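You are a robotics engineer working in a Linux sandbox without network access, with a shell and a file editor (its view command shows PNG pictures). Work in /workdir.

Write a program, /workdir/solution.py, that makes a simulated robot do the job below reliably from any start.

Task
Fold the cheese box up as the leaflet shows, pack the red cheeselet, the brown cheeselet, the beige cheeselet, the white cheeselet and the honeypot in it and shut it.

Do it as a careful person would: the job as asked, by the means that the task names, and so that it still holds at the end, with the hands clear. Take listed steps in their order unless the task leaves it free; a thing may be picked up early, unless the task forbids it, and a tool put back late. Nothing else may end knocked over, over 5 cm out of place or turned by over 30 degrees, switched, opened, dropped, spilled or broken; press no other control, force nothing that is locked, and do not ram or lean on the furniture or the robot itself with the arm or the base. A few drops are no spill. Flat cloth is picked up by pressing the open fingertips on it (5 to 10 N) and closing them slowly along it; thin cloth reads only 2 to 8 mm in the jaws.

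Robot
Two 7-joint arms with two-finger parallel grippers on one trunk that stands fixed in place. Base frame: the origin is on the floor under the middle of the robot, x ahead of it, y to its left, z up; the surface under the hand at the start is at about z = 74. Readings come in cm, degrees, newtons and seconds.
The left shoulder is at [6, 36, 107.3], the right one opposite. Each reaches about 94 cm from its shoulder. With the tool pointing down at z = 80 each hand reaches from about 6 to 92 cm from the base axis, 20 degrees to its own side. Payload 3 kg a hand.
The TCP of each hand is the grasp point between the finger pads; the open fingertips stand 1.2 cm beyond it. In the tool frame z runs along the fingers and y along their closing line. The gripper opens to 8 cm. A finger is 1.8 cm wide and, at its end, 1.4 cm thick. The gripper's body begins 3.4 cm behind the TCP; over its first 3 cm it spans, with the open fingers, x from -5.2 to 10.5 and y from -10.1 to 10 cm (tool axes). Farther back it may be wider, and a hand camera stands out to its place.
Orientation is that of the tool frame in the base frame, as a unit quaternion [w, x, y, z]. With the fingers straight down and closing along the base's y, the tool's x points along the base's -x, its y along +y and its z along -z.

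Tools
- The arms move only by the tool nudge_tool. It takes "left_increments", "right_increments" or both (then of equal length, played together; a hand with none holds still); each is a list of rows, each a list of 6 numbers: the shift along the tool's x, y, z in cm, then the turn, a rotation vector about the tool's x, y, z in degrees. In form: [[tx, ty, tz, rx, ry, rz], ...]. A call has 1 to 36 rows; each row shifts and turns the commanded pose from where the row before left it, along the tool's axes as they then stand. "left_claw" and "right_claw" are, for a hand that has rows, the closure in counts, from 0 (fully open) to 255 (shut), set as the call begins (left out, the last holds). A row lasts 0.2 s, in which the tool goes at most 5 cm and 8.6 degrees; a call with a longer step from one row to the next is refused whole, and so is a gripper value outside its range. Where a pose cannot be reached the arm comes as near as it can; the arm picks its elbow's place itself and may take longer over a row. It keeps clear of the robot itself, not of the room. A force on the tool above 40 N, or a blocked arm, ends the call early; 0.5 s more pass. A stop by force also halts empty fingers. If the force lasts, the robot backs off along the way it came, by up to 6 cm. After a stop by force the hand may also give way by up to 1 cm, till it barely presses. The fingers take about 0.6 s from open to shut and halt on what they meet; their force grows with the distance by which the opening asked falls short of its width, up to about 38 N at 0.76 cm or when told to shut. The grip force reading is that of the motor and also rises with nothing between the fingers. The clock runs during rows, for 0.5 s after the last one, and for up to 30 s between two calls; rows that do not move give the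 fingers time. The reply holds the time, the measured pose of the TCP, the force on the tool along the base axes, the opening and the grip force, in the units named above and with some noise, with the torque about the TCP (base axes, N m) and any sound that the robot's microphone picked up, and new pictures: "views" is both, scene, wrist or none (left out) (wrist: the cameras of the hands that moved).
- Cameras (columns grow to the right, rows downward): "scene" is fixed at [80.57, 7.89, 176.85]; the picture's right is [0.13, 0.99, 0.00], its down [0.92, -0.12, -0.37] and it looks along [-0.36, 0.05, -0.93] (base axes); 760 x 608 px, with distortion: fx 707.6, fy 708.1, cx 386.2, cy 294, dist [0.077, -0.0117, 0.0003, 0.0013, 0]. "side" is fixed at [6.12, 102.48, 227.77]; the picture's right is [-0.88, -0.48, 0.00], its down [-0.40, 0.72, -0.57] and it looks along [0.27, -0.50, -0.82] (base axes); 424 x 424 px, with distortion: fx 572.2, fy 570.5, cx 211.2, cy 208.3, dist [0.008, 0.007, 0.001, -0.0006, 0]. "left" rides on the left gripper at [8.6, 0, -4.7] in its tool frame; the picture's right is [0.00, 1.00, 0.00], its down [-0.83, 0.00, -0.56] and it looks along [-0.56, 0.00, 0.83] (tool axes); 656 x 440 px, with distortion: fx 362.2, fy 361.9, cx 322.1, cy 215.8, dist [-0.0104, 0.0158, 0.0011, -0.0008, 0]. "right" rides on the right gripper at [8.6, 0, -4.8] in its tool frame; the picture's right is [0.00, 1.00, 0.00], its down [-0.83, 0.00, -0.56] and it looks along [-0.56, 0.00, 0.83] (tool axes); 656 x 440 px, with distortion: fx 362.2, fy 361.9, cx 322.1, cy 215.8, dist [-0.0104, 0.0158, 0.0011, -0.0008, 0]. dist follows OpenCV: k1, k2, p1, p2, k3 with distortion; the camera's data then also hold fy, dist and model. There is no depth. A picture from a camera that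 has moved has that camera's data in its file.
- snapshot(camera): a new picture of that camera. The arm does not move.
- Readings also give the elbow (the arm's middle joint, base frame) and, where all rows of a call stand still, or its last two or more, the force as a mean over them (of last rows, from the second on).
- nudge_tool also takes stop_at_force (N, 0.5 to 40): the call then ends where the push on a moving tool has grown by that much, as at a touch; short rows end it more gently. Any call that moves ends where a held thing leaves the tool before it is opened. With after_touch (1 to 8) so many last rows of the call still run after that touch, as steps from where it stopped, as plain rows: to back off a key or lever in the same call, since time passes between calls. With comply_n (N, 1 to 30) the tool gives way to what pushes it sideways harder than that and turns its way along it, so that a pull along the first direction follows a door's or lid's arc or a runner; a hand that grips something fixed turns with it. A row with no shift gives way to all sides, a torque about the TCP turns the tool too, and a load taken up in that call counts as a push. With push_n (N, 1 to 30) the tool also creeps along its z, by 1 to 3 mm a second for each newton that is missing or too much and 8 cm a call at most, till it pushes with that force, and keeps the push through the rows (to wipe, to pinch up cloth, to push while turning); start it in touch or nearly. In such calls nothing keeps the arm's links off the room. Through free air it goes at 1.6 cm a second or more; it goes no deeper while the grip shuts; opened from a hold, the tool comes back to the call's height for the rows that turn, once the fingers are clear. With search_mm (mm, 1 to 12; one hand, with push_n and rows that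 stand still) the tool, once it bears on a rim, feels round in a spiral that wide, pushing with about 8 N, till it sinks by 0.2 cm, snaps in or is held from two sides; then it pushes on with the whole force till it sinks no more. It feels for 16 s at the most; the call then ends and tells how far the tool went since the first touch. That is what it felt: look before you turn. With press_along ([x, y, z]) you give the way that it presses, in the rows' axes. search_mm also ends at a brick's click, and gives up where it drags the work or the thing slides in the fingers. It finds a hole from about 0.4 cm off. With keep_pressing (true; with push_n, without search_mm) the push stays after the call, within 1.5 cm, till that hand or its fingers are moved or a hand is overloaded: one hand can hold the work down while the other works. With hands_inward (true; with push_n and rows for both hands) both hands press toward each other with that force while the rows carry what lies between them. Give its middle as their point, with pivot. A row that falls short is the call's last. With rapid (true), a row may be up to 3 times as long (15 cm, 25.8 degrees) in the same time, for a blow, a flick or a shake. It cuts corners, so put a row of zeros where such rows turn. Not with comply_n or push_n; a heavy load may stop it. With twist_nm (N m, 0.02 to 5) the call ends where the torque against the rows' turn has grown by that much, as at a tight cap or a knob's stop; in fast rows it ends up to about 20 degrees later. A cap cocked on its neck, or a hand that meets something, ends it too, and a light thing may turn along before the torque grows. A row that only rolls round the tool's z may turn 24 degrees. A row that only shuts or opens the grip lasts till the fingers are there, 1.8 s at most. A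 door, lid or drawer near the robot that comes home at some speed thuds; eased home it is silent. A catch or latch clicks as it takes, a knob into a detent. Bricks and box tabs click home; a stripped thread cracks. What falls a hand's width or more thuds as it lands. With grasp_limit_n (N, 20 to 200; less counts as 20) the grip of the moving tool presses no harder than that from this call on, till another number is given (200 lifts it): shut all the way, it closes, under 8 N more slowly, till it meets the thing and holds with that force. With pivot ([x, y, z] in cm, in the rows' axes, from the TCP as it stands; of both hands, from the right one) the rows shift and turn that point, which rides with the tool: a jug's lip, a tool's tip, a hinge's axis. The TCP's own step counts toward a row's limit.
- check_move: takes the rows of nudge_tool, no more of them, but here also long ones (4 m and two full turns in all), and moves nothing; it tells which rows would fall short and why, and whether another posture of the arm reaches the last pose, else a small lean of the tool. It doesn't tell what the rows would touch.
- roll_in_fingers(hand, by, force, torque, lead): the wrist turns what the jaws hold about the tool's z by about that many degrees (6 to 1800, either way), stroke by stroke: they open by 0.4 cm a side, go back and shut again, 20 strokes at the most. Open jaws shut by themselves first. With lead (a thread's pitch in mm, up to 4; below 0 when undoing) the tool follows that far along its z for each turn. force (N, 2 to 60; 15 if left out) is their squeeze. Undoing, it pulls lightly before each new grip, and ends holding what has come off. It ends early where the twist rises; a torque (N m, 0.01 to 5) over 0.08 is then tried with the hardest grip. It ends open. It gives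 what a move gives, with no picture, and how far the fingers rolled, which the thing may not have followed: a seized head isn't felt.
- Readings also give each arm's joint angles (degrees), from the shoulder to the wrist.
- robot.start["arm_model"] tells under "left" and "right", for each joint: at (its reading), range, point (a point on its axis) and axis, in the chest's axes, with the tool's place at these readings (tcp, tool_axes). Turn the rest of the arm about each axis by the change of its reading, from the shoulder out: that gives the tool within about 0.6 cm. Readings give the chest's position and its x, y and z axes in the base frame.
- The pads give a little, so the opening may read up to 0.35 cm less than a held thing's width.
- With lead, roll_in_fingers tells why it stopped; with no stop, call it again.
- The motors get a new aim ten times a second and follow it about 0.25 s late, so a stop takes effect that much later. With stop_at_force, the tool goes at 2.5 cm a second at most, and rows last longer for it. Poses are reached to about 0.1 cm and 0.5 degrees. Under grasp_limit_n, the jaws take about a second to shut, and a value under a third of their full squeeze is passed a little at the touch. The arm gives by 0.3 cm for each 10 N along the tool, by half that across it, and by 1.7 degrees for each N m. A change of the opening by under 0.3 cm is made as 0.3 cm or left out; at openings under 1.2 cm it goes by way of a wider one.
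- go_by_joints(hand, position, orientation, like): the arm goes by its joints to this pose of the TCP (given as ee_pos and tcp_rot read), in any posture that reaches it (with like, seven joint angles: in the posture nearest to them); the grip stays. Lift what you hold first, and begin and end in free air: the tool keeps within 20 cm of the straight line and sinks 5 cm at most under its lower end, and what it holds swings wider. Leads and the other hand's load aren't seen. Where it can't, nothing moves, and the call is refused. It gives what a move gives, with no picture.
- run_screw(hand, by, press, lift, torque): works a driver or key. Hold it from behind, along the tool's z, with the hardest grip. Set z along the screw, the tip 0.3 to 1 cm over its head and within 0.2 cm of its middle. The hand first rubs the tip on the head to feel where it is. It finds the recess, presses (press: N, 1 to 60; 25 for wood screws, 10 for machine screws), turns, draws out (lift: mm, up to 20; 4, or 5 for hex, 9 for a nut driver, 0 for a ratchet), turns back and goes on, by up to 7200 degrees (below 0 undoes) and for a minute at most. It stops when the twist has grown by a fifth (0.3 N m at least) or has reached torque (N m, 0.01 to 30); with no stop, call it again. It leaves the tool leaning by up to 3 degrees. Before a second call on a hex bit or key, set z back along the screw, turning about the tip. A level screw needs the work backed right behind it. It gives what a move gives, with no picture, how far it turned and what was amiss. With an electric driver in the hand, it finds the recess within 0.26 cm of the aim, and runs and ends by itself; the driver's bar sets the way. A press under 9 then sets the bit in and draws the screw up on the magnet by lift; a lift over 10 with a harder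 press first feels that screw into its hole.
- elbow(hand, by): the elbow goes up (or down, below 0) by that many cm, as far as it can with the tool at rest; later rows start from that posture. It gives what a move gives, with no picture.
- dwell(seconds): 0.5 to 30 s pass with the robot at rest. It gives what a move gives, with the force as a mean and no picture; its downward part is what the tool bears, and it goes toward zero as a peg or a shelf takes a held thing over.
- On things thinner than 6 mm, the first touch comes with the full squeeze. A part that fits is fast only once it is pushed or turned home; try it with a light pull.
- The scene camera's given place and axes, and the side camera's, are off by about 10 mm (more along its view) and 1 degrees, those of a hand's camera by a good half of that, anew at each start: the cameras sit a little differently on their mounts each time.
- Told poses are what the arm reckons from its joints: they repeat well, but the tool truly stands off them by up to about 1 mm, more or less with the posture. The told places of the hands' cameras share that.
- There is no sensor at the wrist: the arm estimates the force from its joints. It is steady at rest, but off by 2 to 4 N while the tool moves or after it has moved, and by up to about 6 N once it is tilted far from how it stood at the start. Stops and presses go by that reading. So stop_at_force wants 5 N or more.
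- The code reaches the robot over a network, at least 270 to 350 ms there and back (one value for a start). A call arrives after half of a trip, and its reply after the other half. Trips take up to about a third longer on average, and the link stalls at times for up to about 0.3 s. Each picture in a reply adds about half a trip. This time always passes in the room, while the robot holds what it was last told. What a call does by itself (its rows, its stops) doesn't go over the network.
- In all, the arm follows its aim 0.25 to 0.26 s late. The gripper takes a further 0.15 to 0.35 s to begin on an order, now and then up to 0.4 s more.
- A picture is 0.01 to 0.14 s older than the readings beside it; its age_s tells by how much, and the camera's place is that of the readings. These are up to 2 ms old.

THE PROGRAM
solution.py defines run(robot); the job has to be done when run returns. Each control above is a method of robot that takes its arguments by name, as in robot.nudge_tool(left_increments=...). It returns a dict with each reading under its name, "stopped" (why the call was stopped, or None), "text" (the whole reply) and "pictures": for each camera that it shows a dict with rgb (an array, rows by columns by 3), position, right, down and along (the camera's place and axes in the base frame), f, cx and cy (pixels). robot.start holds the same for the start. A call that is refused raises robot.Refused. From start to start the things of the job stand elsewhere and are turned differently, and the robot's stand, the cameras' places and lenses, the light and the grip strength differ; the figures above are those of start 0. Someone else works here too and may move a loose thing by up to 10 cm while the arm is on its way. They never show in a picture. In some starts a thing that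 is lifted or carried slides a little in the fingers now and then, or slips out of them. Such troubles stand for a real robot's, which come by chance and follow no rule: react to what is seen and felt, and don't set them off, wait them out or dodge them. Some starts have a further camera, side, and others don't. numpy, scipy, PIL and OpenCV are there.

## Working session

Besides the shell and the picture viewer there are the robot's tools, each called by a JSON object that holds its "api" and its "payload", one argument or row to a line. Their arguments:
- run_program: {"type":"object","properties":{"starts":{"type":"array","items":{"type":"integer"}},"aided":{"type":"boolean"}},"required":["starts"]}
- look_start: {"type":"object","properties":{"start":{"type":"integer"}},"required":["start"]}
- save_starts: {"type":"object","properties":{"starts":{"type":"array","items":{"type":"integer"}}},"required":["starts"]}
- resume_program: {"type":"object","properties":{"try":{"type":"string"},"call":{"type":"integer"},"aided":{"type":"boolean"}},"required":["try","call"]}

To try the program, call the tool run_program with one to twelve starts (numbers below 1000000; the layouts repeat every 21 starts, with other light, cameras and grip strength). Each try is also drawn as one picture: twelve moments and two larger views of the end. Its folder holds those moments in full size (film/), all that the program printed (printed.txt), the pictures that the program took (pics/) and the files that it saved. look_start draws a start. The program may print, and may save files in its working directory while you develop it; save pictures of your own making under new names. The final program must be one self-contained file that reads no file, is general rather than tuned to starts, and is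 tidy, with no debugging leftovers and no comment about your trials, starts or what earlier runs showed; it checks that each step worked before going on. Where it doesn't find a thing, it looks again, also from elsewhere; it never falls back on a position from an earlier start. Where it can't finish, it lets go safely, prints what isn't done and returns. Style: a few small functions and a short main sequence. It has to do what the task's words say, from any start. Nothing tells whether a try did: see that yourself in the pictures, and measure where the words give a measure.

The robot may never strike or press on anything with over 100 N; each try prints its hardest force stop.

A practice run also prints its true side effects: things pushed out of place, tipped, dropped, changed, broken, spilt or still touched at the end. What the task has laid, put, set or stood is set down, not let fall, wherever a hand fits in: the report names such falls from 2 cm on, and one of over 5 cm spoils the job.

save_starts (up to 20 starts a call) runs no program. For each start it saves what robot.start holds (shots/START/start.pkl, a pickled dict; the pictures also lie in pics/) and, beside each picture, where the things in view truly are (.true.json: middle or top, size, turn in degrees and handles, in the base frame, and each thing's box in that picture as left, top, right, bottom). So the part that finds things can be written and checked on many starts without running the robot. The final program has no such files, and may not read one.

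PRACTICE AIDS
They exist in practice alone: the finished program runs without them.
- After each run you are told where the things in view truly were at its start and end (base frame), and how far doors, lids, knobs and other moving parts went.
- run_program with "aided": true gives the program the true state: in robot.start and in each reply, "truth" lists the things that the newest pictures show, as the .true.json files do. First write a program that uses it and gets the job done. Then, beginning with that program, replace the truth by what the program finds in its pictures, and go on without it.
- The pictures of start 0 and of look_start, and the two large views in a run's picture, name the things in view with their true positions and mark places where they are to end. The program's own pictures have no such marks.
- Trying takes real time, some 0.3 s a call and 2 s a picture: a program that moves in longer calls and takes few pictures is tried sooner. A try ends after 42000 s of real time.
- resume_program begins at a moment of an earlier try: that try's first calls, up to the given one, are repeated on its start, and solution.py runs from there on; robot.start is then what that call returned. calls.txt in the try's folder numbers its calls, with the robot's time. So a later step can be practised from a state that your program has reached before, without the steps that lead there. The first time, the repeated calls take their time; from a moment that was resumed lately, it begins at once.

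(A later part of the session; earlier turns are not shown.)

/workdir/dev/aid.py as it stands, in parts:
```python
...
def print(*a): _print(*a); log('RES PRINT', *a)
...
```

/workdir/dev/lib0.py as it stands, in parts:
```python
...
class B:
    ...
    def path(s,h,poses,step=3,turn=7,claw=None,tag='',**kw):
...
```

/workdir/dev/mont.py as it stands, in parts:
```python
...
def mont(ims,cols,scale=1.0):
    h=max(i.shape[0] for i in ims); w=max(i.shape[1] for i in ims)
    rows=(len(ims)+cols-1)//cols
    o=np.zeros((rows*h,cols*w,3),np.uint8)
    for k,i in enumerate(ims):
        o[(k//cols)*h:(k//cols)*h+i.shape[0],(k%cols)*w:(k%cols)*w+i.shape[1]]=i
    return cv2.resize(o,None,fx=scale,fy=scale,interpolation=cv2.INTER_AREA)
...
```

```bash
cd /workdir && cat src/2_see.py
```

```text
# The blank: each panel's parent and its corners (u, v) while flat. The first two corners are its hinge.
CARD = 0.3
PANELS = {"base": (None, [(-8.65, -9.15), (8.65, -9.15), (8.65, 9.15), (-8.65, 9.15)])}
for _name, _parent, _start, _end, _half, _tip in (
        ("front", "base", -9.15, -14.06, 8.7, 8.7), ("top", "front", -14.06, -14.75, 8.5, 8.5),
        ("inner", "top", -14.75, -19.5, 8.35, 8.1), ("back", "base", 9.15, 14.06, 8.5, 8.5),
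        ("lid", "back", 14.06, 31.37, 8.2, 8.2), ("flap", "lid", 31.37, 35.35, 7.65, 6.5)):
    PANELS[_name] = _parent, [(-_half, _start), (_half, _start), (_tip, _end), (-_tip, _end)]
for _s in (-1, 1):
    PANELS["side", _s] = "base", [(8.65 * _s, -8.8), (8.65 * _s, 8.8), (13.5 * _s, 8.8), (13.5 * _s, -8.8)]
    for _e, _end in ((-1, 14.7), (1, 14.45)):
        PANELS["ear", _s, _e] = ("side", _s), [(u * _s, v * _e) for u, v in (
            (8.85, 8.8), (13.35, 8.8), (13.35, _end - 1.8), (12.35, _end), (8.85, _end))]
    PANELS["wing", _s] = "lid", [(u * _s, v) for u, v in (
        (8.2, 30.6), (8.2, 14.7), (9.8, 15.4), (11.15, 16.9), (12.2, 19.1), (12.2, 29.1))]
ROLLED = dict.fromkeys(["front", "top", "inner", ("side", -1), ("side", 1), ("ear", -1, -1), ("ear", 1, -1)], 89.0)
SHUT = {"back": 88.0, "lid": 92.0, "flap": 88.0}


def rim_points(corners):
    """Points along a panel's rim, each with the rim's direction there, the panel lying to its left."""
    corners = np.c_[corners, np.zeros(len(corners))]
    if np.cross(corners[1] - corners[0], corners[2] - corners[1])[2] < 0:
        corners = corners[::-1]
    points = []
    for first, last in zip(corners, np.roll(corners, -1, 0)):
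        length = np.linalg.norm(last - first)
        count = max(1, int(length / 0.6))
        points += [(first + (last - first) * (i + 0.5) / count, (last - first) / length) for i in range(count)]
    return np.array(points)


RIMS = {name: rim_points(corners) for name, (_, corners) in PANELS.items()}


class Box(Frame):
    """Where the box lies and how far each panel is folded up from its parent."""

    def __init__(self, x, y, yaw, hand=1, angle=None):
        super().__init__(x, y, yaw, hand)
        self.angle = angle or dict.fromkeys(PANELS, 0.0)
        self.placed = {"base": (self.axes, self.point(CARD / 2 * UP))}
        for name, (parent, corners) in list(PANELS.items())[1:]:
            first, second, third = np.c_[corners[:3], np.zeros(3)]
            axis = (second - first) / np.linalg.norm(second - first)
            spin = turn(axis, self.angle[name] * np.sign(np.cross(axis, third - first)[2]))
            axes, origin = self.placed[parent]
            self.placed[name] = axes @ spin, origin + axes @ (first - spin @ first)

    def changed(self, by=(0, 0, 0), angle=()):
        return Box(self.x + by[0], self.y + by[1], self.yaw + by[2], self.hand, {**self.angle, **dict(angle)})

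    def loose(self):
        """The hinges that can still give, and whose angles show in the outline."""
        return branch(["back"]) + ([] if self.angle["front"] > 80 else ["front", ("side", -1), ("side", 1)])

    def slope(self):
        return self.angle["back"] + self.angle["lid"]

    def on(self, name, flat):
        """Where points of the flat blank are now."""
        axes, origin = self.placed[name]
        return origin + np.asarray(flat, float) @ axes.T

    def corners(self, name):
        flat = np.array(PANELS[name][1])
        return self.on(name, np.vstack([np.c_[flat, np.full(len(flat), z)] for z in (-CARD / 2, CARD / 2)]))

    def rims(self):
        """All rim points, and at each the rim's direction, the way out of the panel and the panel's normal."""
        parts = []
        for name, rim in RIMS.items():
            axes = self.placed[name][0]
            parts.append([self.on(name, rim[:, 0]), rim[:, 1] @ axes.T, np.cross(rim[:, 1], UP) @ axes.T,
                          np.tile(axes[:, 2], (len(rim), 1))])
        return np.concatenate(parts, axis=1)

    def hides(self, points, eye):
        """Which of these points lie behind a panel, seen from the eye."""
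        hidden = np.zeros(len(points), bool)
        for name, (axes, origin) in self.placed.items():
            ends, start = (points - origin) @ axes, (eye - origin) @ axes
            crossing = ends + (start - ends) * ends[:, 2:] / (ends[:, 2:] - start[2] + 1e-9)
            out = np.cross(RIMS[name][:, 1], UP)
            inside = (crossing @ out.T < np.sum(out * RIMS[name][:, 0], 1)).all(1)
            hidden |= inside & (ends[:, 2] * np.sign(start[2]) < -0.05)
        return hidden


def branch(hinges):
    """These panels and all that hang on them, parents first."""
    names = []
    for name, (parent, _) in PANELS.items():
        if name in hinges or parent in names:
            names.append(name)
    return names


def sample(image, pixels):
    """The image's values at these pixels (rows of points); NaN outside it."""
    return cv2.remap(image, np.float32(pixels), None, cv2.INTER_LINEAR, borderValue=(np.nan,) * 4)


class View:
    """A picture from a hand's camera, with its colours taken relative to the table's."""

    def __init__(self, hand, picture, tool, gap):
        self.hand, self.picture = hand, picture
        self.shape = picture["rgb"].shape[:2]
        rgb = cv2.GaussianBlur(np.float32(picture["rgb"]), (0, 0), 0.8) + 3
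        rgb[self.fingers(tool, gap)] = np.nan
        colour = np.log(rgb / rgb[..., 1:2])
        colour[..., 1] = np.log(rgb[..., 1])
        table = (colour[..., 0] < -0.07) & (colour[..., 2] > colour[..., 0] + 0.08)
        usual = np.median(colour[table], axis=0)
        self.colour = colour - usual
        self.warmth = (rgb[..., 0] - np.exp(usual[0] - usual[2]) * rgb[..., 2]) / np.exp(usual[1])
        self.card = np.nan_to_num(np.clip(6 * self.colour[..., 0] - 1.3, -1, 1))

    def fingers(self, tool, gap):
        mask = np.zeros(self.shape, np.uint8)
        for side in (-1, 1):
            corners = [(x, side * (gap / 2 + y), z) for z, thick in ((1.6, 2.0), (-2.6, 3.4))
                       for x in (-1.6, 1.6) for y in (-0.5, thick)]
            pixels = self.project(tool[0] + np.array(corners) @ tool[1].T)
            cv2.fillConvexPoly(mask, cv2.convexHull(np.int32(pixels)), 1)
        return mask > 0

    def camera(self, mount=None):
        mount = self.hand.mount if mount is None else mount
        axes = np.column_stack([self.picture[key] for key in ("right", "down", "along")])
        return self.picture["position"] + axes @ mount[:3], axes @ turn(mount[3:], 1)

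    def project(self, points, mount=None):
        position, axes = self.camera(mount)
        x, y, z = np.moveaxis((points - position) @ axes, -1, 0)
        x, y = (np.clip(value / np.maximum(z, 0.1), -2, 2) for value in (x, y))
        lens = self.picture
        k1, k2, p1, p2, k3 = lens.get("dist", [0] * 5)
        r = np.minimum(x * x + y * y, 1.5)
        gain = 1 + r * (k1 + r * (k2 + r * k3))
        return np.stack([lens["cx"] + lens["f"] * (x * gain + 2 * p1 * x * y + p2 * (r + 2 * x * x)),
                         lens["cy"] + lens.get("fy", lens["f"]) * (y * gain + 2 * p2 * x * y + p1 * (r + 2 * y * y))], -1)

    def mask(self, box):
        mask = np.zeros(self.shape, np.uint8)
        for name in PANELS:
            cv2.fillConvexPoly(mask, cv2.convexHull(np.int32(16 * self.project(box.corners(name)))), 1, shift=4)
        return np.float32(mask)

    def rims(self, rims, mount=None):
        """The rim points in the picture, at the card's outer face, and the way out of their panel."""
        point, along, out, normal = rims
        pixel, ahead, outside, face = self.project(
            np.array([point, point + 0.1 * along, point + 0.1 * out, point + CARD / 2 * normal]), mount)
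        across = (ahead - pixel)[:, ::-1] * [1, -1]
        across /= np.linalg.norm(across, axis=1, keepdims=True) + 1e-9
        across *= np.sign(np.sum(across * (outside - pixel), 1, keepdims=True))
        return pixel + across * np.abs(np.sum(across * (face - pixel), 1, keepdims=True)), across

    def agreement(self, box):
        """How well the box's silhouette covers the card in the picture, and its rims lie on steps in brightness."""
        rims = box.rims()
        pixel, across = self.rims(rims[:, ~box.hides(rims[0], self.camera()[0])])
        inside, outside = sample(self.colour[..., 1], pixel + np.multiply.outer([-2, 2], across))
        return np.sum(self.mask(box) * self.card) / 40 + np.nansum(np.minimum(np.abs(inside - outside) / 0.3, 1) - 0.4)

    def outline(self, box, reach):
        """Follows the box's outline against the table: which rim points show there, and where."""
        pixel, across = self.rims(box.rims())
        ray = lambda steps: pixel[:, None] + across[:, None] * np.asarray(steps)[:, None]
        free = (sample(self.mask(box), ray([2, 3.5, 5])) < 0.1).all(1)
        steps = np.arange(-reach - 2, reach + 2.1, 0.5)
        warmth = sample(self.warmth, ray(steps))
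        fall = np.nan_to_num(warmth[:, :-6] - warmth[:, 6:]) * (warmth[:, 6:] < 0.5 * warmth[:, :-6])
        best = np.argmax(fall[:, 1:-1], 1) + 1
        before, peak, after = (fall[np.arange(len(fall)), best + i] for i in (-1, 0, 1))
        found = free & (peak > 0.12) & (peak >= before) & (peak >= after) & np.isfinite(warmth).all(1)
        offset = steps[best + 3] + 0.25 * (after - before) / np.maximum(2 * peak - before - after, 1e-6)
        return found, (pixel + across * offset[:, None])[found], across[found], free & np.isfinite(warmth).all(1)


def fit(box, views, hinges=(), calibrate=False, reaches=(10, 5, 2.5)):
    """Moves the box, these hinges and, if asked, the cameras on their mounts till the outline fits."""
    hands = list(dict.fromkeys(view.hand for view in views)) if calibrate else []
    for reach in reaches:
        seen = [view.outline(box, reach) for view in views]

        def moved(values):
            return box.changed(values[:3], {name: box.angle[name] + by for name, by in zip(hinges, values[3:])})

        def errors(values):
            rims, mounts = moved(values).rims(), dict(zip(hands, values[3 + len(hinges):].reshape(-1, 6)))
            misses = [np.sum((view.rims(rims[:, found], mounts.get(view.hand))[0] - pixel) * across, 1)
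                      for view, (found, pixel, across, _) in zip(views, seen)]
            return np.concatenate([*misses, values[:3] * 0.1, values[3:3 + len(hinges)] * 0.2, values[3 + len(hinges):]])

        start = np.concatenate([np.zeros(3 + len(hinges)), *[hand.mount for hand in hands]])
        values = least_squares(errors, start, loss="soft_l1", f_scale=reach / 5, max_nfev=8).x
        for hand, mount in zip(hands, values[3 + len(hinges):].reshape(-1, 6)):
            hand.mount = mount
        good = np.sum(np.abs(errors(values)[:-len(values)]) < 1.5) / max(1, sum(part[3].sum() for part in seen))
        box = moved(values)
    return box, good


def grid(height, low=(12, -90), high=(120, 90), step=0.5):
    x, y = np.meshgrid(np.arange(low[0], high[0], step), np.arange(low[1], high[1], step), indexing="ij")
    return np.dstack([x, y, np.full_like(x, TABLE + height)])


def locate(box, views, turns):
    """Searches the whole table for the box's silhouette, turned by one of these angles."""
    cells, best = grid(CARD), (-np.inf, box)
    cards = [np.pad(np.nan_to_num(sample(view.card, view.project(cells))), 100) for view in views]
    for turned in (box.changed((0, 0, angle)) for angle in turns):
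        scores = 0
        for view, card in zip(views, cards):
            shape, eye = np.zeros((201, 201), np.uint8), view.camera()[0]
            for name in PANELS:
                rays = turned.corners(name) - eye
                shadow = eye + rays * (TABLE + CARD - eye[2]) / rays[:, 2:] - box.origin
                cv2.fillConvexPoly(shape, cv2.convexHull(np.int32(np.round(shadow[:, 1::-1] * 2 + 100))), 1)
            pattern = 4.0 * shape - 3 * cv2.dilate(shape, np.ones((7, 7))) - 0.7 * cv2.erode(shape, np.ones((9, 9)))
            scores += cv2.matchTemplate(card, np.float32(pattern), cv2.TM_CCORR)
        _, score, _, (j, i) = cv2.minMaxLoc(scores)
        if score > best[0]:
            best = score, Box(*cells[i, j, :2], turned.yaw, box.hand, box.angle)
    return best[1]


def agreement(box, views):
    return sum(view.agreement(box) for view in views)


def swing(box, views, name):
    """Tries this hinge at all angles, and keeps the one that agrees best with the pictures."""
    start = box.angle[name]
    score = lambda angle: agreement(box.changed(angle={name: angle}), views) - 0.05 * abs(angle - start)
    rough = max([start, *range(-24, 125, 4)], key=score)
    return box.changed(angle={name: max(rough + np.arange(-2, 2.1), key=score)})


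def follow(box, views, hinges):
    """Finds the box again after a step that was to bring these hinges to these angles."""
    turns = range(-8, 9, 2) if hinges else range(-45, 46, 3)
    guesses = [locate(locate(guess, views, turns), views, [0]) for guess in (box, box.changed(angle=hinges))]
    box = max((fit(guess, views, guess.loose(), reaches=(8, 4))[0] for guess in guesses), key=lambda guess: agreement(guess, views))
    for name in branch(hinges):
        box = swing(box, views, name)
    return fit(box, views, box.loose(), reaches=(4, 2.5))


# Each item's radius and height, and the colours of two rings round its label, taken relative to the label's.
ITEMS = {"red cheeselet": (2.6, 2.3, (0.52, -0.77, -0.12), (0.46, -0.95, -0.1)),
         "brown cheeselet": (2.6, 2.3, (0.23, -0.5, -0.27), (0.2, -0.73, -0.24)),
         "beige cheeselet": (2.6, 2.3, (0.06, -0.13, -0.15), (0.01, -0.44, -0.12)),
         "white cheeselet": (2.6, 2.3, (-0.01, -0.03, 0), (-0.07, -0.34, 0)),
         "honeypot": (2.15, 3.0, (0.07, -0.28, -0.32), (-0.06, -0.82, -0.12))}
POT = "honeypot"
WHITE = (0.28, 0.58, -0.07)


def likeness(colour, usual, leeway=1.0):
    return np.nan_to_num(np.exp(-np.sum(((colour - usual) / (leeway * np.array([0.14, 0.45, 0.13]))) ** 2, -1)))


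def item_scores(view, name, low, high, step):
    """How well this item's white label and the rings round it fit at each cell of a grid."""
    radius, height, border, flank = ITEMS[name]
    cells = grid(height, low, high, step)
    colour, foot = (sample(view.colour, view.project(cells - drop * UP)) for drop in (0, height))
    distance = step * np.hypot(*(np.indices((2 * int(4 / step) + 1,) * 2) - int(4 / step)))

    def mean(image, inner, outer):
        ring = np.float32(np.clip(np.minimum(distance - inner, outer - distance) / step + 0.5, 0, 1))
        return cv2.filter2D(np.nan_to_num(np.float32(image)), -1, ring / ring.sum())

    white, label = likeness(colour, WHITE), mean(colour, -1, 1.4)
    beyond = np.where(np.isnan(colour[..., 0]), 0.35, np.minimum(white, likeness(np.where(np.isnan(foot), colour, foot), WHITE)))
    alone = mean(white, -1, 1.4) - 3 * mean(beyond, radius + 0.3, radius + 1.3)
    return (alone * mean(colour[..., 0] > 0.12, 1.6, 2) ** 2 * likeness(mean(colour, 1.6, 2.1) - label, border, [1.4, 0.8, 1.5])
            * likeness(mean(colour, 2.2, 2.5) - label, flank, [1.3, 0.7, 1.2]))


def find_items(views, last, middle=(66, 0), reach=(54, 90), step=0.3):
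    """Where the items show in a part of the table, each near its last place if it has one. The best match chooses first."""
    low, high = np.subtract(middle, reach), np.add(middle, reach)
    cells, found = grid(0, low, high, step)[..., :2], {}
    scores = {name: np.max([item_scores(view, name, low, high, step) for view in views], 0).clip(0) for name in ITEMS}
    scores["white cheeselet"] **= 2     # it has to match well, since a corner of paper resembles it
    for name, place in last.items():
        scores[name][np.linalg.norm(cells - place, axis=-1) > 13] = 0
    while scores:
        name = max(scores, key=lambda name: scores[name].max())
        score = scores.pop(name)
        if score.max() > 0.25:
            found[name] = cells.reshape(-1, 2)[score.argmax()]
            for rest in scores.values():
                rest[np.linalg.norm(cells - found[name], axis=-1) < 4] = 0
    return found


def find_lying(views, items, middle=(66, 0), reach=(54, 90)):
    """Where the honeypot lies on its side and which way its gold lid points, if it shows so."""
    radius, cells, best = ITEMS[POT][0], grid(3, np.subtract(middle, reach), np.add(middle, reach), 0.3), (0.3, None)
    free = np.all([np.linalg.norm(cells[..., :2] - items[name], axis=-1) > 4 for name in items if name != POT], 0)
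    for view in views:
        red, _, blue = np.moveaxis(np.nan_to_num(view.colour), -1, 0)
        vivid, tint = np.clip((red - blue - 0.4) / 0.3, 0, 1), (red + blue - 0.04) / 0.2
        amber, gold = vivid * np.clip(tint, 0, 1), vivid * np.clip(-tint, 0, 1)
        near = [cv2.blur(np.nan_to_num(sample(image, view.project(cells))), (11, 11)) for image in (amber, gold)]
        rough = cells.reshape(-1, 3)[np.argmax(near[0] * near[1] * free)]
        places, sight = grid(radius, rough[:2] - 2.4, rough[:2] + 2.5, 0.2).reshape(-1, 1, 3), view.camera()[0] - rough
        for lid in (turn(UP, angle) @ U for angle in range(0, 360, 4)):
            ring = np.array([turn(lid, angle) @ UP for angle in range(-120, 121, 10)])
            ring = radius * ring[ring @ sight > 0.1 * np.linalg.norm(sight)]
            body, band = (np.mean([np.nan_to_num(sample(image, view.project(places + ring + step * lid))) for step in steps], (0, 2))
                          for image, steps in ((amber, (-1.3, -0.8, -0.2, 0.4)), (gold, (1.0, 1.3))))
            if np.max(body * band) > best[0]:
                best = np.max(body * band), (places[np.argmax(body * band), 0, :2], lid)
    return best[1]


def label_shows(views, place, height):
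    """Whether the white label of an item shows at this place."""
    cells = grid(height, place - 1.2, place + 1.25, 0.1)
    return np.mean([likeness(sample(view.colour, view.project(cells)), WHITE, [1, 1.5, 1]) for view in views]) > 0.45


def centred(view, name, place):
    """The middle of an item's outline against the table."""
    radius, height = ITEMS[name][:2]
    for _ in range(3):
        cells = grid(0.6 * height, place - 4, place + 4.05, 0.1)
        inside = np.linalg.norm(cells[..., :2] - place, axis=-1) < radius + 0.8
        place = cells[inside & (sample(view.colour, view.project(cells))[..., 0] > 0.12)][:, :2].mean(0)
    return place


class Table:
    """A map of the table: its near edge, its bare part, and how far each cell is from what stands at its back."""

    def __init__(self, views, blank, items):
        cells = grid(0, step=1)
        self.cells = cells[..., :2]
        bare = np.any([likeness(sample(view.colour, view.project(cells)), 0, [0.8, 1.5, 0.6]) > 0.3 for view in views], 0)
        bare = cv2.morphologyEx(np.uint8(bare), cv2.MORPH_OPEN, np.ones((3, 3))) > 0
        x, middle = cells[..., 0], np.abs(cells[0, :, 1]) < 30
        self.edge = np.percentile(x[np.argmax(bare, 0), 0][middle], 30)
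        u, v, _ = np.moveaxis(blank.local(cells), -1, 0)
        bare |= (np.abs(u) < 15) & (v > -21) & (v < 37) & (x > self.edge)
        for place in items.values():
            bare |= np.linalg.norm(self.cells - place, axis=-1) < 6
        bare = cv2.morphologyEx(np.uint8(bare), cv2.MORPH_CLOSE, np.ones((5, 5)))
        self.far = x[(bare == 0) & middle & (x > self.edge + 25)].min(initial=x.max())
        self.margin = cv2.distanceTransform(bare, cv2.DIST_L2, 5)
        self.room = cv2.distanceTransform(bare | (x < self.far - 3), cv2.DIST_L2, 5)

    def room_at(self, points):
        i, j = np.clip(np.round(points[:, :2] - self.cells[0, 0]), 0, np.array(self.room.shape) - 1).astype(int).T
        return self.room[i, j]


VIEWPOINTS = (40, 30, 46), (52, 22, 42), (32, 42, 46)


class Bench:
    """Both hands, and what their cameras last saw."""

    def __init__(self, robot):
        self.robot = robot
        self.hands = left, right = Hand(robot, "left"), Hand(robot, "right")
        left.other, right.other = right, left
        self.box = self.table = self.goal = self.front = self.rear = self.views = None
        self.items, self.last_push = {}, np.zeros(2)

    def view(self, hand):
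        return View(hand, self.robot.snapshot(camera=hand.name)["pictures"][hand.name], hand.pose, hand.gap)

    def views_from(self, x, y, height):
        """Pictures of the table from high above, and then from the usual viewpoints."""
        for hand in sorted(self.hands, key=lambda hand: hand.side * hand.pose[0][1]):
            hand.reach(ROOM.tool([x, y * hand.side, height], -U), 36, gap=8)
        views = [self.view(hand) for hand in self.hands]
        self.go_home()
        return views + [self.view(hand) for hand in self.hands]

    def go_home(self):
        """An arm that is blocked steps toward its viewpoint, and goes on after the other one."""
        for attempts_left, hand in product((2, 1, 0), sorted(self.hands, key=lambda hand: hand.pressing)):
            try:
                hand.go_home()
            except Failed:
                if not attempts_left:
                    raise
                hand.attempt((hand.aim[0] + np.clip(hand.home[0] - hand.aim[0], -6, 6) * U, hand.aim[1]), step=1.5)
        for hand in self.hands:
            hand.spread()

    def let_go(self):
        for hand in sorted(self.hands, key=lambda hand: hand.pressing):
            hand.let_go()

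    def survey(self):
        """Finds the flat blank and the items, and learns from the blank how the cameras sit."""
        views = []
        for viewpoint in VIEWPOINTS:
            views += self.views_from(*viewpoint)
            blank = locate(Box(52, 0, 0), views, range(-180, 180, 3))
            self.box, good = fit(blank, views, calibrate=True, reaches=(14, 7, 3.5, 2.5))
            self.items = find_items(views, {})
            if good > 0.7 and len(self.items) == len(ITEMS):
                self.table = Table(views, self.box, self.items)
                return
        raise Failed("the box and the five items were not all found")

    def note(self, found):
        self.items.update({name: place for name, place in found.items() if self.table.room_at(place[None])[0] > 2})

    def search(self, name):
        """Looks all over the table for an item that is not near its last place."""
        others = {other: place for other, place in self.items.items() if other != name}
        self.go_home()
        for viewpoint in VIEWPOINTS:
            views = self.views_from(*viewpoint)
            found = find_items(views, others)
            lying = name == POT and name not in found and find_lying(views, others)
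            if lying:
                found[name] = lying[0]
            if name in found:
                return self.note(found)

    def look(self, hinges):
        """Finds the box and the items again. If the box does not fit, all its hinges are measured, also from above."""
        self.views = [self.view(hand) for hand in self.hands]
        box, good = follow(self.box, self.views, hinges)
        if good < 0.6:
            box, good = follow(self.box, self.views_from(*VIEWPOINTS[0]), {name: box.angle[name] for name in box.loose()})
        if good < 0.45:
            raise Failed("the box was not found again")
        self.box = box
        self.note(find_items(self.views, self.items))
```

```bash
cd /workdir && cat dev/l; dev/l 104_start116 503 526 | cut -c1-200; echo; dev/l 104_start112 539 562 | cut -c1-200; ls runs/104_start116 runs/104_start116/film
```

```text
#!/bin/bash
# dev/l run first last [width]: the moves between two calls
awk -v a=$2 -v b=$3 '/^#/{n=substr($1,2)+0; if(n>=a&&n<=b)print}' /workdir/runs/$1*/log.txt | sed -E 's/  +/ /g; s/\[ /[/g; s/ \]/]/g; s/ q \[[^]]*\]//; s/STOP stopped in row ([0-9]+)[^:]*: the force on the tool changed.*/TOUCH\1/; s/STOP stopped in row ([0-9]+)[^:]*: the force on the tool pas.*/LIMIT\1/; s/ tip//' | cut -c1-${4:-130}
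#504 t1299 L 11 [0.12 11.44 13.87] err [0.13 -0.15 -0.13] r0.6 F [0.5 -0.6 -0.2] g7.41/0 oF [1.2 -1.4 -0.3] 
#505 t1300 L 2 [0.03 11.61 6.99] err [0.02 0. -0.07] r0.4 F [-0.4 -0.9 0.4] g7.41/0 oF [1.9 -1.7 -0.2] 
#506 t1305 L 19 [0.09 14.11 1.43] err [0.08 -0.02 -0.1] r0.4 F [1.1 0.3 -0.4] g7.41/0 oF [1.8 -1.5 0.] 
#507 t1308 L 14 [0.12 14.12 0.53] err [0.11 -0. 1.] r0.4 F [0.2 0.2 -0.3] g7.38/0 oF [2.2 -0.9 0.3] TOUCH10
#508 t1309 L 4 [0.15 14.17 0.38] err [0.02 0.05 -0.15] r0.6 F [-1.7 -3.8 13.1] g7.41/1 oF [2.1 -0.9 0.3] 
#509 t1311 L 4 [0.16 14.17 0.37] err [0.06 0.13 -0.16] r0.6 F [-3.4 -3.5 14.5] g7.41/1 oF [2.1 -1. 0.3] 
#510 t1312 L 4 [0.15 14.17 0.37] err [0.12 0.2 -0.16] r0.8 F [0.8 0. 14.4] g7.41/1 oF [2. -0.9 0.4] 
#511 t1316 R 11 [-14.32 28.47 7.01] err [-0.1 -0.04 0.01] r0.3 F [1.1 0.5 1.6] g0.00/20 oF [0.2 0.7 14.8] 
#512 t1317 R 3 [-14.14 28.46 0.19] err [0.08 -0.05 0.03] r0.1 F [0.6 -1.1 -0.5] g0.00/20 oF [0.9 0.5 13.8] 
#513 t1323 R 28 [-7.95 28.57 2.7] err [-0.07 0.07 0.05] r0.3 F [-3.6 5.3 1.1] g0.00/20 oF [2.4 -1.5 13.2] 
#514 t1326 R 7 [-11.61 28.46 2.18] err [0.02 -0.04 0.01] r0.4 F [1.4 0.2 0.6] g0.00/20 oF [2.4 -1.8 13.3] 
#515 t1327 R 2 [-11.61 28.51 7.08] err [0.02 0.01 0.08] r0.4 F [0.2 -1.3 0.3] g0.00/20 oF [2.6 -1.3 13.4] 
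#516 t1328 R 4 [-11.65 36.46 7.01] err [0.04 -0.03 0.01] r0.4 F [0.6 -2.3 0.1] g0.00/20 oF [2.3 -2.2 14.] 
#517 t1331 R 7 [-11.62 36.46 24.03] err [0.07 -0.04 0.03] r0.3 F [2.2 -0.5 -1.8] g0.00/19 oF [2.1 -1.6 13.6] 
#518 t1332 R 4 [-4.11 36.49 30.02] err [0.09 -0.03 0.02] r0.3 F [2.9 -0.3 1.] g8.01/0 oF [1.8 -1. 13.9] 
#519 t1334 L 6 [-0.05 13.98 1.03] err [-0.19 -0.19 -0.84] r0.6 F [1.6 0.6 -0.2] g7.41/0 oF [2.5 0.1 1.] 
#520 t1339 L 19 [-0.05 11.59 7.09] err [-0.05 -0.02 0.03] r0.5 F [1.3 0.9 -0.9] g7.41/0 oF [2.8 0.8 1.5] 
#521 t1340 L 4 [0.06 11.54 24.04] err [0.06 -0.07 0.04] r0.2 F [1.8 -0.1 -1.7] g7.41/0 oF [1.1 -0.4 1.5] 
#522 t1344 L 11 [-3.88 -29.48 29.88] err [-0.13 -0.02 -0.12] r0.6 F [2.4 -2.5 -1.6] g8.01/0 oF [1.5 -1.2 -1.1] 
#526 t1355 L 11 [-0.27 12.67 14.15] err [-0.26 0.01 0.15] r0.5 F [0.9 0.1 -0.8] g7.41/0 oF [2.7 -0.1 -0.4] 

#540 t1450 L 11 [0.04 11.45 14.11] err [0.05 -0.02 0.11] r0.4 F [-1.9 0.4 0.4] g7.37/0 oF [-0.6 -1.3 -0.3] 
#541 t1452 L 2 [0.04 11.6 7.26] err [0.04 0.12 0.05] r0.6 F [-1.7 1.3 1.1] g7.37/0 oF [-1.1 -0.5 -0.6] 
#542 t1457 L 21 [0.12 14.23 1.58] err [0.11 0.09 0.05] r0.6 F [-1.4 2. 0.8] g7.37/0 oF [-1.5 -0.3 -0.4] 
#543 t1460 L 14 [0.07 14.26 0.35] err [0.06 0.13 0.82] r0.5 F [-1.8 1.9 1.9] g7.37/0 oF [-0.3 -0.8 -0.5] TOUCH13
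#544 t1462 L 4 [0.08 14.27 0.26] err [0.01 0.02 -0.09] r0.4 F [-6.6 -2.6 13.7] g7.41/1 oF [-0.3 -0.9 -0.5] 
#545 t1464 L 4 [0.09 14.27 0.25] err [0.14 0.07 -0.1] r0.6 F [-3.6 0.2 14.6] g7.41/1 oF [-0.4 -0.8 -0.5] 
#546 t1466 L 4 [0.08 14.27 0.25] err [0.2 0.07 -0.1] r0.6 F [-1.3 0.9 14.] g7.41/1 oF [-0.3 -0.8 -0.5] 
#547 t1469 R 11 [-14.33 28.48 7.03] err [-0.09 -0.02 0.03] r0.0 F [0.7 -1.5 -0.4] g0.00/26 oF [-1.6 1.3 14.] 
#548 t1470 R 3 [-14.21 28.49 0.1] err [0.04 -0.01 -0.06] r0.1 F [1.2 -0.5 -0.4] g0.00/26 oF [-1.7 1. 14.3] 
#549 t1477 R 28 [-8. 28.62 2.67] err [-0.11 0.12 0.02] r0.3 F [-4.7 0.9 0.1] g0.00/25 oF [1.2 1.4 12.9] 
#550 t1479 R 7 [-11.6 28.52 2.22] err [0.03 0.03 0.] r0.2 F [0.6 -1.4 -1.8] g0.00/25 oF [1. 1.3 12.9] 
#551 t1480 R 2 [-11.6 28.48 6.99] err [0.03 -0.01 -0.01] r0.2 F [1.4 1.4 -1.3] g0.00/25 oF [1.2 0.4 13.8] 
#552 t1482 R 4 [-11.61 36.48 6.93] err [-0.05 -0.01 -0.07] r0.3 F [0.4 -0.5 -1.7] g0.00/25 oF [1.2 1. 13.5] 
#553 t1484 R 7 [-11.56 36.51 24.05] err [0. 0.01 0.05] r0.0 F [-0.1 -1.2 -0.6] g0.00/25 oF [0.4 1.3 14.2] 
#554 t1486 R 5 [-3.34 36.77 30.03] err [0.05 -0.02 0.03] r0.4 F [-0.2 -1.1 -1.7] g7.96/0 oF [0.5 0.9 14.3] 
#555 t1488 L 6 [-0.07 14.17 1.08] err [-0.14 -0.11 -0.67] r0.4 F [-2. 1.4 -0.4] g7.37/0 oF [0.4 0.4 -1.] 
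#556 t1494 L 21 [-0.05 11.43 7.16] err [-0.04 -0.04 -0.05] r0.5 F [-1.5 2.2 1.] g7.37/0 oF [1. 0.6 -1.3] 
#557 t1495 L 4 [0.02 11.52 23.96] err [0.03 0.05 -0.04] r0.5 F [-1.7 1.8 0.] g7.37/0 oF [0.8 -0.3 -0.8] 
#558 t1498 L 11 [-3.8 -29.21 30.02] err [0.19 -0. 0.02] r0.5 F [-1.4 1.7 1.] g8.00/0 oF [-0.5 -0.3 -1.1] 
#562 t1510 L 11 [-0.07 12.08 14.08] err [-0.07 0.03 0.08] r0.3 F [-1.3 0.6 0.2] g7.37/0 oF [0.7 -1.9 -2.5] 
runs/104_start116:
calls.txt
film
film.png
log.txt
pics
printed.txt
shots.pkl
solution.py
states.pkl

runs/104_start116/film:
00_0s.png
01_47s.png
02_99s.png
03_157s.png
04_232s.png
05_346s.png
06_558s.png
07_769s.png
08_960s.png
09_1126s.png
10_1411s.png
11_1615s.png
```

```bash
cd /workdir && cat dev/mont.py | head -30; for s in 107 108 109 111 113 116 122; do echo -n "$s: "; ls runs/104_start$s/film | tr '\n' ' ' | sed 's/.png//g' | cut -d' ' -f8-; grep -E "F \[ *[-0-9.]+ +[-0-9.]+ +1[34]\.[0-9]\] g7\.[34]" runs/104_start$s/log.txt | awk '{print $2}' | tr '\n' ' '; echo; done
```

```text
import cv2,numpy as np,sys,pickle
def mont(ims,cols,scale=1.0):
    h=max(i.shape[0] for i in ims); w=max(i.shape[1] for i in ims)
    rows=(len(ims)+cols-1)//cols
    o=np.zeros((rows*h,cols*w,3),np.uint8)
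    for k,i in enumerate(ims):
        o[(k//cols)*h:(k//cols)*h+i.shape[0],(k%cols)*w:(k%cols)*w+i.shape[1]]=i
    return cv2.resize(o,None,fx=scale,fy=scale,interpolation=cv2.INTER_AREA)
if __name__=='__main__':
    for a in range(0,20,6):
        ims=[]
        for s in range(a,min(a+6,20)):
            d=pickle.load(open(f'shots/{s}/start.pkl','rb'))
            im=d['pictures']['scene']['rgb'][:,:,::-1].copy()
            cv2.putText(im,str(s),(10,30),0,1,(0,255,255),2)
            ims.append(im)
        cv2.imwrite(f'dev/m{a}.png',mont(ims,3,0.85))
107: 07_853s 08_1053s 09_1234s 10_1520s 11_1685s 
t1392 t1393 t1395 t1451 t1512 t1514 t1570 t1572 t1574 
108: 07_911s 08_1123s 09_1394s 10_1639s 11_1927s 
t1396 t1399 t1452 t1455 t1543 t1545 t1597 t1599 
109: 07_860s 08_1060s 09_1253s 10_1544s 11_1800s 
t1465 t1466 t1524 t1526 t1615 t1700 t1702 
111: 07_905s 08_1118s 09_1382s 10_1620s 11_1990s 
t1390 t1448 t1534 t1537 t1592 
113: 07_986s 08_1154s 09_1432s 10_1679s 11_2031s 
t1429 t1431 t1432 t1486 t1487 t1489 t1578 t1580 t1581 t1636 t1637 t1639 
116: 07_769s 08_960s 09_1126s 10_1411s 11_1615s 
t1309 t1311 t1312 t1366 t1458 t1459 t1512 t1515 
122: 07_684s 08_897s 09_1053s 10_1233s 11_1436s 
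```

```bash
cd /workdir && python3 -c "
import cv2,sys
sys.path.insert(0,'dev')
from mont import mont
ims=[cv2.imread(p) for p in ['runs/104_start108/film/09_1394s.png','runs/104_start111/film/09_1382s.png','runs/104_start113/film/09_1432s.png','runs/104_start122/film/11_1436s.png']]
print([i.shape for i in ims])
cv2.imwrite('dev/v.png',mont(ims,2,1.0))"
```

```text
[(400, 640, 3), (400, 640, 3), (400, 640, 3), (400, 640, 3)]
```

View /workdir/dev/v.png

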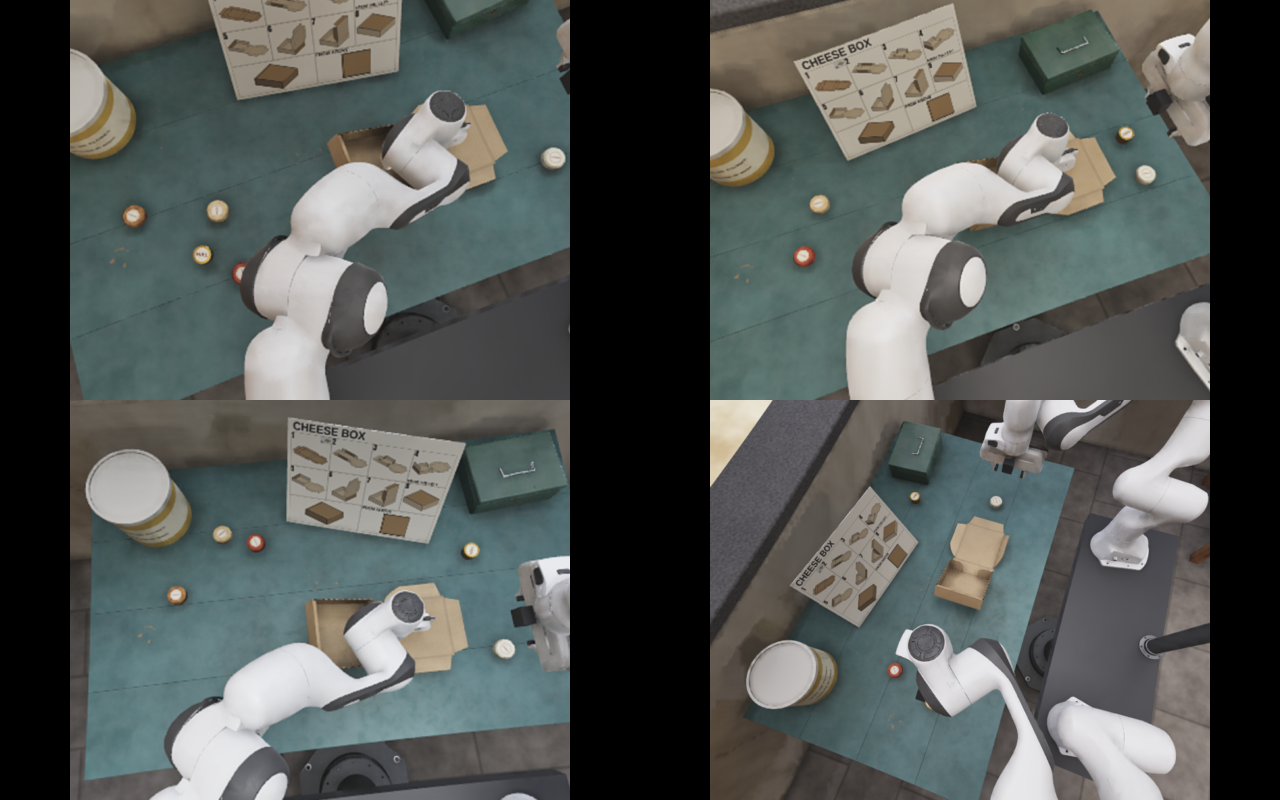

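```bash
cd /workdir && dev/q 104_start114 1500 | head -5; sed -n 80,140p dev/aid.py; ls dev/*.py | tr '\n' ' '; cat dev/t13.py
```

```text
== 104_start114
> set_aside white #31 [69.6 7.4 176.7] ; set_aside beige #48 [69.6 7.4 176.7] ; set_aside brown
PRINT To push the blank to its place: the fingers missed the brown. #61 [69.6 7.4 176.7] ; set_aside brown #79 [69.6 7.4 176.7] ; set_aside honeypot #96 [69.6 7.4 176.7] ; push_blank #107 [69.5 5.2 178.5] ; push_blank #119 [67.9 6.5 165.2] ; push_blank #130 [67.2 6.7 162.2] 
PRINT To push the blank to its place: the blank cannot be pushed to its place. #132 [67.2 6.7 162.2] 
PRINT To push the blank to its place: the blank cannot be pushed to its place. #134 [67.2 6.7 162.2] 
    self.robot.tag = (self.robot.n, dict(hinges))
    before = (self.box.x, self.box.y, self.box.yaw, self.box.hand, self.box.angle)
    for n in [n for n in TRUTH if n.startswith('cheese box ')]: del TRUTH[n]
    if USE_TRUTH[0]:
        views = self.views = [self.view(h) for h in self.hands]
        t = true_box(self.box.hand, self.box)
        self.box, good = fit(t, views, reaches=(4, 2.5))
        if misplacement(self.box, t) > 0.4: log('RES fit off', misplacement(self.box, t)); self.box = t
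        self.items.update({n: np.array(TRUTH[n]['centre'][:2]) for n in ITEMS if n in TRUTH})
    else:
        _look(self, hinges)
    b = self.box
    if 'cheese box' in TRUTH:
        t = true_box(b.hand, b)
        log('RES look #%d t%.0f' % (self.robot.n, max(h.reply['time'] for h in self.hands)), np.array([b.x, b.y, b.yaw]).round(1), 'err', np.array([b.x-t.x, b.y-t.y, (b.yaw-t.yaw+180) % 360-180]).round(1), 'tilt%s' % TRUTH['cheese box']['tilt'] if TRUTH['cheese box']['tilt'] else '',
            ' '.join('%s%s%.0f%s' % (short(k), '=' if k != 'base' and tname(k, b.hand) in TRUTH else '~', t.angle[k], '(%+.0f)' % (b.angle[k]-t.angle[k]) if abs(b.angle[k]-t.angle[k]) > 2 else '') for k in PANELS if abs(t.angle[k]-before[4][k]) > 2 or abs(b.angle[k]-t.angle[k]) > 4 or k in hinges),
            ' '.join('%s%s' % (n[:3], (p-TRUTH[n]['centre'][:2]).round(1)) for n, p in self.items.items() if n in TRUTH and np.linalg.norm(p-TRUTH[n]['centre'][:2]) > 1))
    else:
        log('RES look #%d t%.0f' % (self.robot.n, max(h.reply['time'] for h in self.hands)), np.array([b.x, b.y, b.yaw]).round(1), ' '.join('%s=%.0f' % (short(k), b.angle[k]) for k in PANELS if abs(b.angle[k]-before[4][k]) > 2 or k in hinges))
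    FR[0] = b
    for s in SHOTS[-2:]: s['before'] = before
    pickle.dump(SHOTS, open('shots.pkl', 'wb'))
    STATES[self.robot.n] = dict(box=(b.x, b.y, b.yaw, b.hand, b.angle), goal=(self.goal.x, self.goal.y, self.goal.yaw, self.goal.hand), items=dict(self.items), mounts=[h.mount for h in self.hands])
    STATES['table'] = self.table.__dict__
    pickle.dump(STATES, open('states.pkl', 'wb'))
Bench.look = look
_print = print
def print(*a): _print(*a); log('RES PRINT', *a)
EXPECT = dict(start_side=lambda s: {('side', s): 19.5}, raise_side=lambda s, g, w: {('side', s): 86 if w else 62, ('ear', s, 1): -13 if w else 0}, turn_ear=lambda s, e: {('ear', s, e): 95},
              start_front=lambda: {'front': 26}, roll_front=lambda: {'front': 90, 'top': 87, 'inner': 92, ('side', 1): 89, ('side', -1): 89, ('ear', 1, -1): 90, ('ear', -1, -1): 90},
              start_wing=lambda s: {('wing', s): 22}, raise_wing=lambda s, g, w: {('wing', s): 88 if w else 62}, pinch_ear=lambda s: {('ear', s, 1): 47}, raise_back=lambda: {'back': 34}, bend_flap=lambda: {'flap': 51},
              shut_lid=lambda: dict(back=88, lid=87, flap=90), press_lid=lambda: dict(back=90, lid=90))
def _named(f):
    def g(*a, **o):
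        log('RES >', f.__name__, *[x for x in a[1:] if isinstance(x, (int, str))]); f(*a, **o)
        if USE_TRUTH[0] and f.__name__ in EXPECT: a[0].box = a[0].box.changed(angle=EXPECT[f.__name__](*a[1:]))
    g.__name__ = f.__name__
    return g
for _n in 'slide_tray stand_up pinch_ear set_aside push_blank start_side raise_side turn_ear start_front roll_front start_wing raise_wing raise_back bend_flap pack shut_lid press_lid'.split(): globals()[_n] = _named(globals()[_n])
_run = run
RESUME = None
def run(robot):
    robot = Counted(robot, RESUME['n'] if RESUME else 0); robot.tag = 'survey'
    if RESUME:
        def survey(self):
            self.box, self.goal, self.items = Box(*RESUME['box']), Box(*RESUME['goal']), RESUME['items']
            for h, m in zip(self.hands, RESUME['mounts']): h.mount = m
            self.table = Table.__new__(Table); self.table.__dict__ = RESUME['table']
            self.rear, self.front = self.hands[::self.box.hand]; FR[0] = self.box
            for h in self.hands: h.set_home(self.goal.x)
            self.views = [self.view(h) for h in self.hands]
        Bench.survey = survey
        if max(RESUME['box'][4].values()) > 10: globals()['lay_out'] = lambda bench: None
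        if RESUME['box'][4]['inner'] > 60 and RESUME['box'][4]['ear', 1, 1] > 80: globals()['fold_tray'] = lambda bench: None
        if RESUME['box'][4]['lid'] > 20: globals()['fold_lid'] = globals()['fill'] = lambda bench: None
    try: _run(robot)
    except Exception:
        import traceback
        for l in traceback.format_exc().split('\n')[-12:]:
            if l.strip(' ~^'): log('RES CRASH', l[:160])
    log('RES END call', robot.n)
dev/aid.py dev/arm.py dev/core.py dev/data.py dev/dbg.py dev/exp.py dev/exp_full.py dev/fold.py dev/guard.py dev/items.py dev/lib0.py dev/margins.py dev/mock.py dev/mont.py dev/proto_065.py dev/t1.py dev/t10.py dev/t11.py dev/t12.py dev/t13.py dev/t14.py dev/t15.py dev/t16.py dev/t17.py dev/t18.py dev/t19.py dev/t2.py dev/t20.py dev/t3.py dev/t4.py dev/t5.py dev/t6.py dev/t7.py dev/t8.py dev/t9.py dev/top.py dev/vis.py dev/x.py dev/x_drag.py dev/x_lay.py dev/x_near.py dev/x_now.py dev/x_roll.py dev/x_roll12.py dev/x_survey.py # sequential offline evaluation of follow() on recorded runs
import sys,time,os; sys.path.insert(0,'dev')
from t1 import *
src=open('dev/aid.py').read()
exec(src[src.index('def tname'):src.index('def true_box')])
GUESS={'front':20,'back':32,'flap':48}
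def looks(run):
    S=shots(run); ST=pickle.load(open(run+'/states.pkl','rb')); out=[]
    for a,b in zip(S,S[1:]):
        if 'before' in a and 'before' in b and a['tag']==b['tag'] and b['n'] in ST and a['camera']=='left':
            out.append((b['n'],a,b,ST[b['n']]))
    return out
def mkviews(a,b):
    vs=[]
    for s in (a,b):
        h=H(s['camera']); h.mount=s['mount']; vs.append(View(h,pic(s),s['tool'],s['gap']))
    return vs
def truth(a,b,st):
    T={t['name']:t for s in (a,b) for t in s['truth']}
    x,y,yaw,hand,ang=st['box']; t=T.get('cheese box')
    known={k:T[tname(k,hand)]['now'] for k in PANELS if k!='base' and tname(k,hand) in T}
    box=Box(*(t['centre'][:2] if t else (x,y)),t['yaw'] if t else yaw,hand,{**ang,**known})
    def mid(b,k): c=np.array(PANELS[k][1]); return b.on(k,[*(c.min(0)+c.max(0))/2,0])
    for k,child in [(('side',s),('ear',s,-1)) for s in (-1,1)]+[('back','flap')]:
        if k not in known and child in known and t:
            c=np.array(T[tname(child,hand)]['centre'])
            known[k]=min(np.arange(-5,120,0.5),key=lambda x:np.linalg.norm(mid(box.changed(angle={k:x}),child)-c))
            box=box.changed(angle={k:known[k]})
    return box,known
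def expected(hinges,box):
    if isinstance(hinges,dict): return hinges
    if len(hinges)==3: return ROLLED if 'top' in hinges else SHUT
    out={}
    for h in hinges:
        a=box.angle[h]; k=h if isinstance(h,str) else h[0]
        if k in('side','wing'): out[h]=14 if a<14 else 45 if a<45 else 83
        elif k=='ear': out[h]=62 if h[2]<0 else 25 if a<25 else 88
        else: out[h]=dict(front=13,back=28,flap=42)[h]
    return out
def overlay(v,box,scale=2):
    im=cv2.resize(v.picture['rgb'][:,:,::-1],None,fx=scale,fy=scale,interpolation=cv2.INTER_CUBIC)
    r=box.rims(); p,_=v.rims(r[:,~box.hides(r[0],v.camera()[0])])
    for q in p: cv2.circle(im,tuple(np.int32((q*scale+0.5)*16)),14,(0,255,0),-1,cv2.LINE_AA,4)
    c=np.int32(np.clip((p.min(0)+p.max(0))/2,[130,130],[526,310])*scale)
    return im[c[1]-130*scale:c[1]+130*scale,c[0]-130*scale:c[0]+130*scale]
if __name__=='__main__':
  for run in sys.argv[1:]:
    run=glob.glob('runs/'+run)[0]; L=looks(run); box=None; print('==',run); res={}; last={}; prev={l[0]:p[3]['box'] for p,l in zip(L,L[1:])}; prev[L[0][0]]=L[0][1]['before']
    for n,a,b,st in L:
        t,known=truth(a,b,st); hinges=a['tag'][1]
        if box is None and n<int(os.environ.get('FROM',0)): continue
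        if box is None: box=Box(*prev[n])
        if box.angle['front']>80 and box.angle['top']+box.angle['inner']>140: box=box.changed(angle=ROLLED)
        vs=mkviews(a,b); t0=time.time(); old=box
        box,good=follow(box,vs,expected(hinges,box)); res[n]=(box.x,box.y,box.yaw,box.hand,box.angle)
        e=np.array([box.x-t.x,box.y-t.y,(box.yaw-t.yaw+180)%360-180])
        print(n,'' if np.all(abs(e)<[.25,.25,.6]) else e.round(1),'q%.2f'%good,' '.join('%s%s%.0f/%.0f'%(short(k),'=' if k in known else '~',t.angle[k],box.angle[k]) for k in PANELS if k in hinges or (abs(box.angle[k]-t.angle[k])>4 and abs(box.angle[k]-t.angle[k]-last.get(k,0))>4)),end='; ',flush=True); last={k:box.angle[k]-t.angle[k] for k in PANELS}
    print('%.1fs'%(time.time()-t0)); pickle.dump(res,open('dev/f_%s.pkl'%run[5:],'wb'))
```

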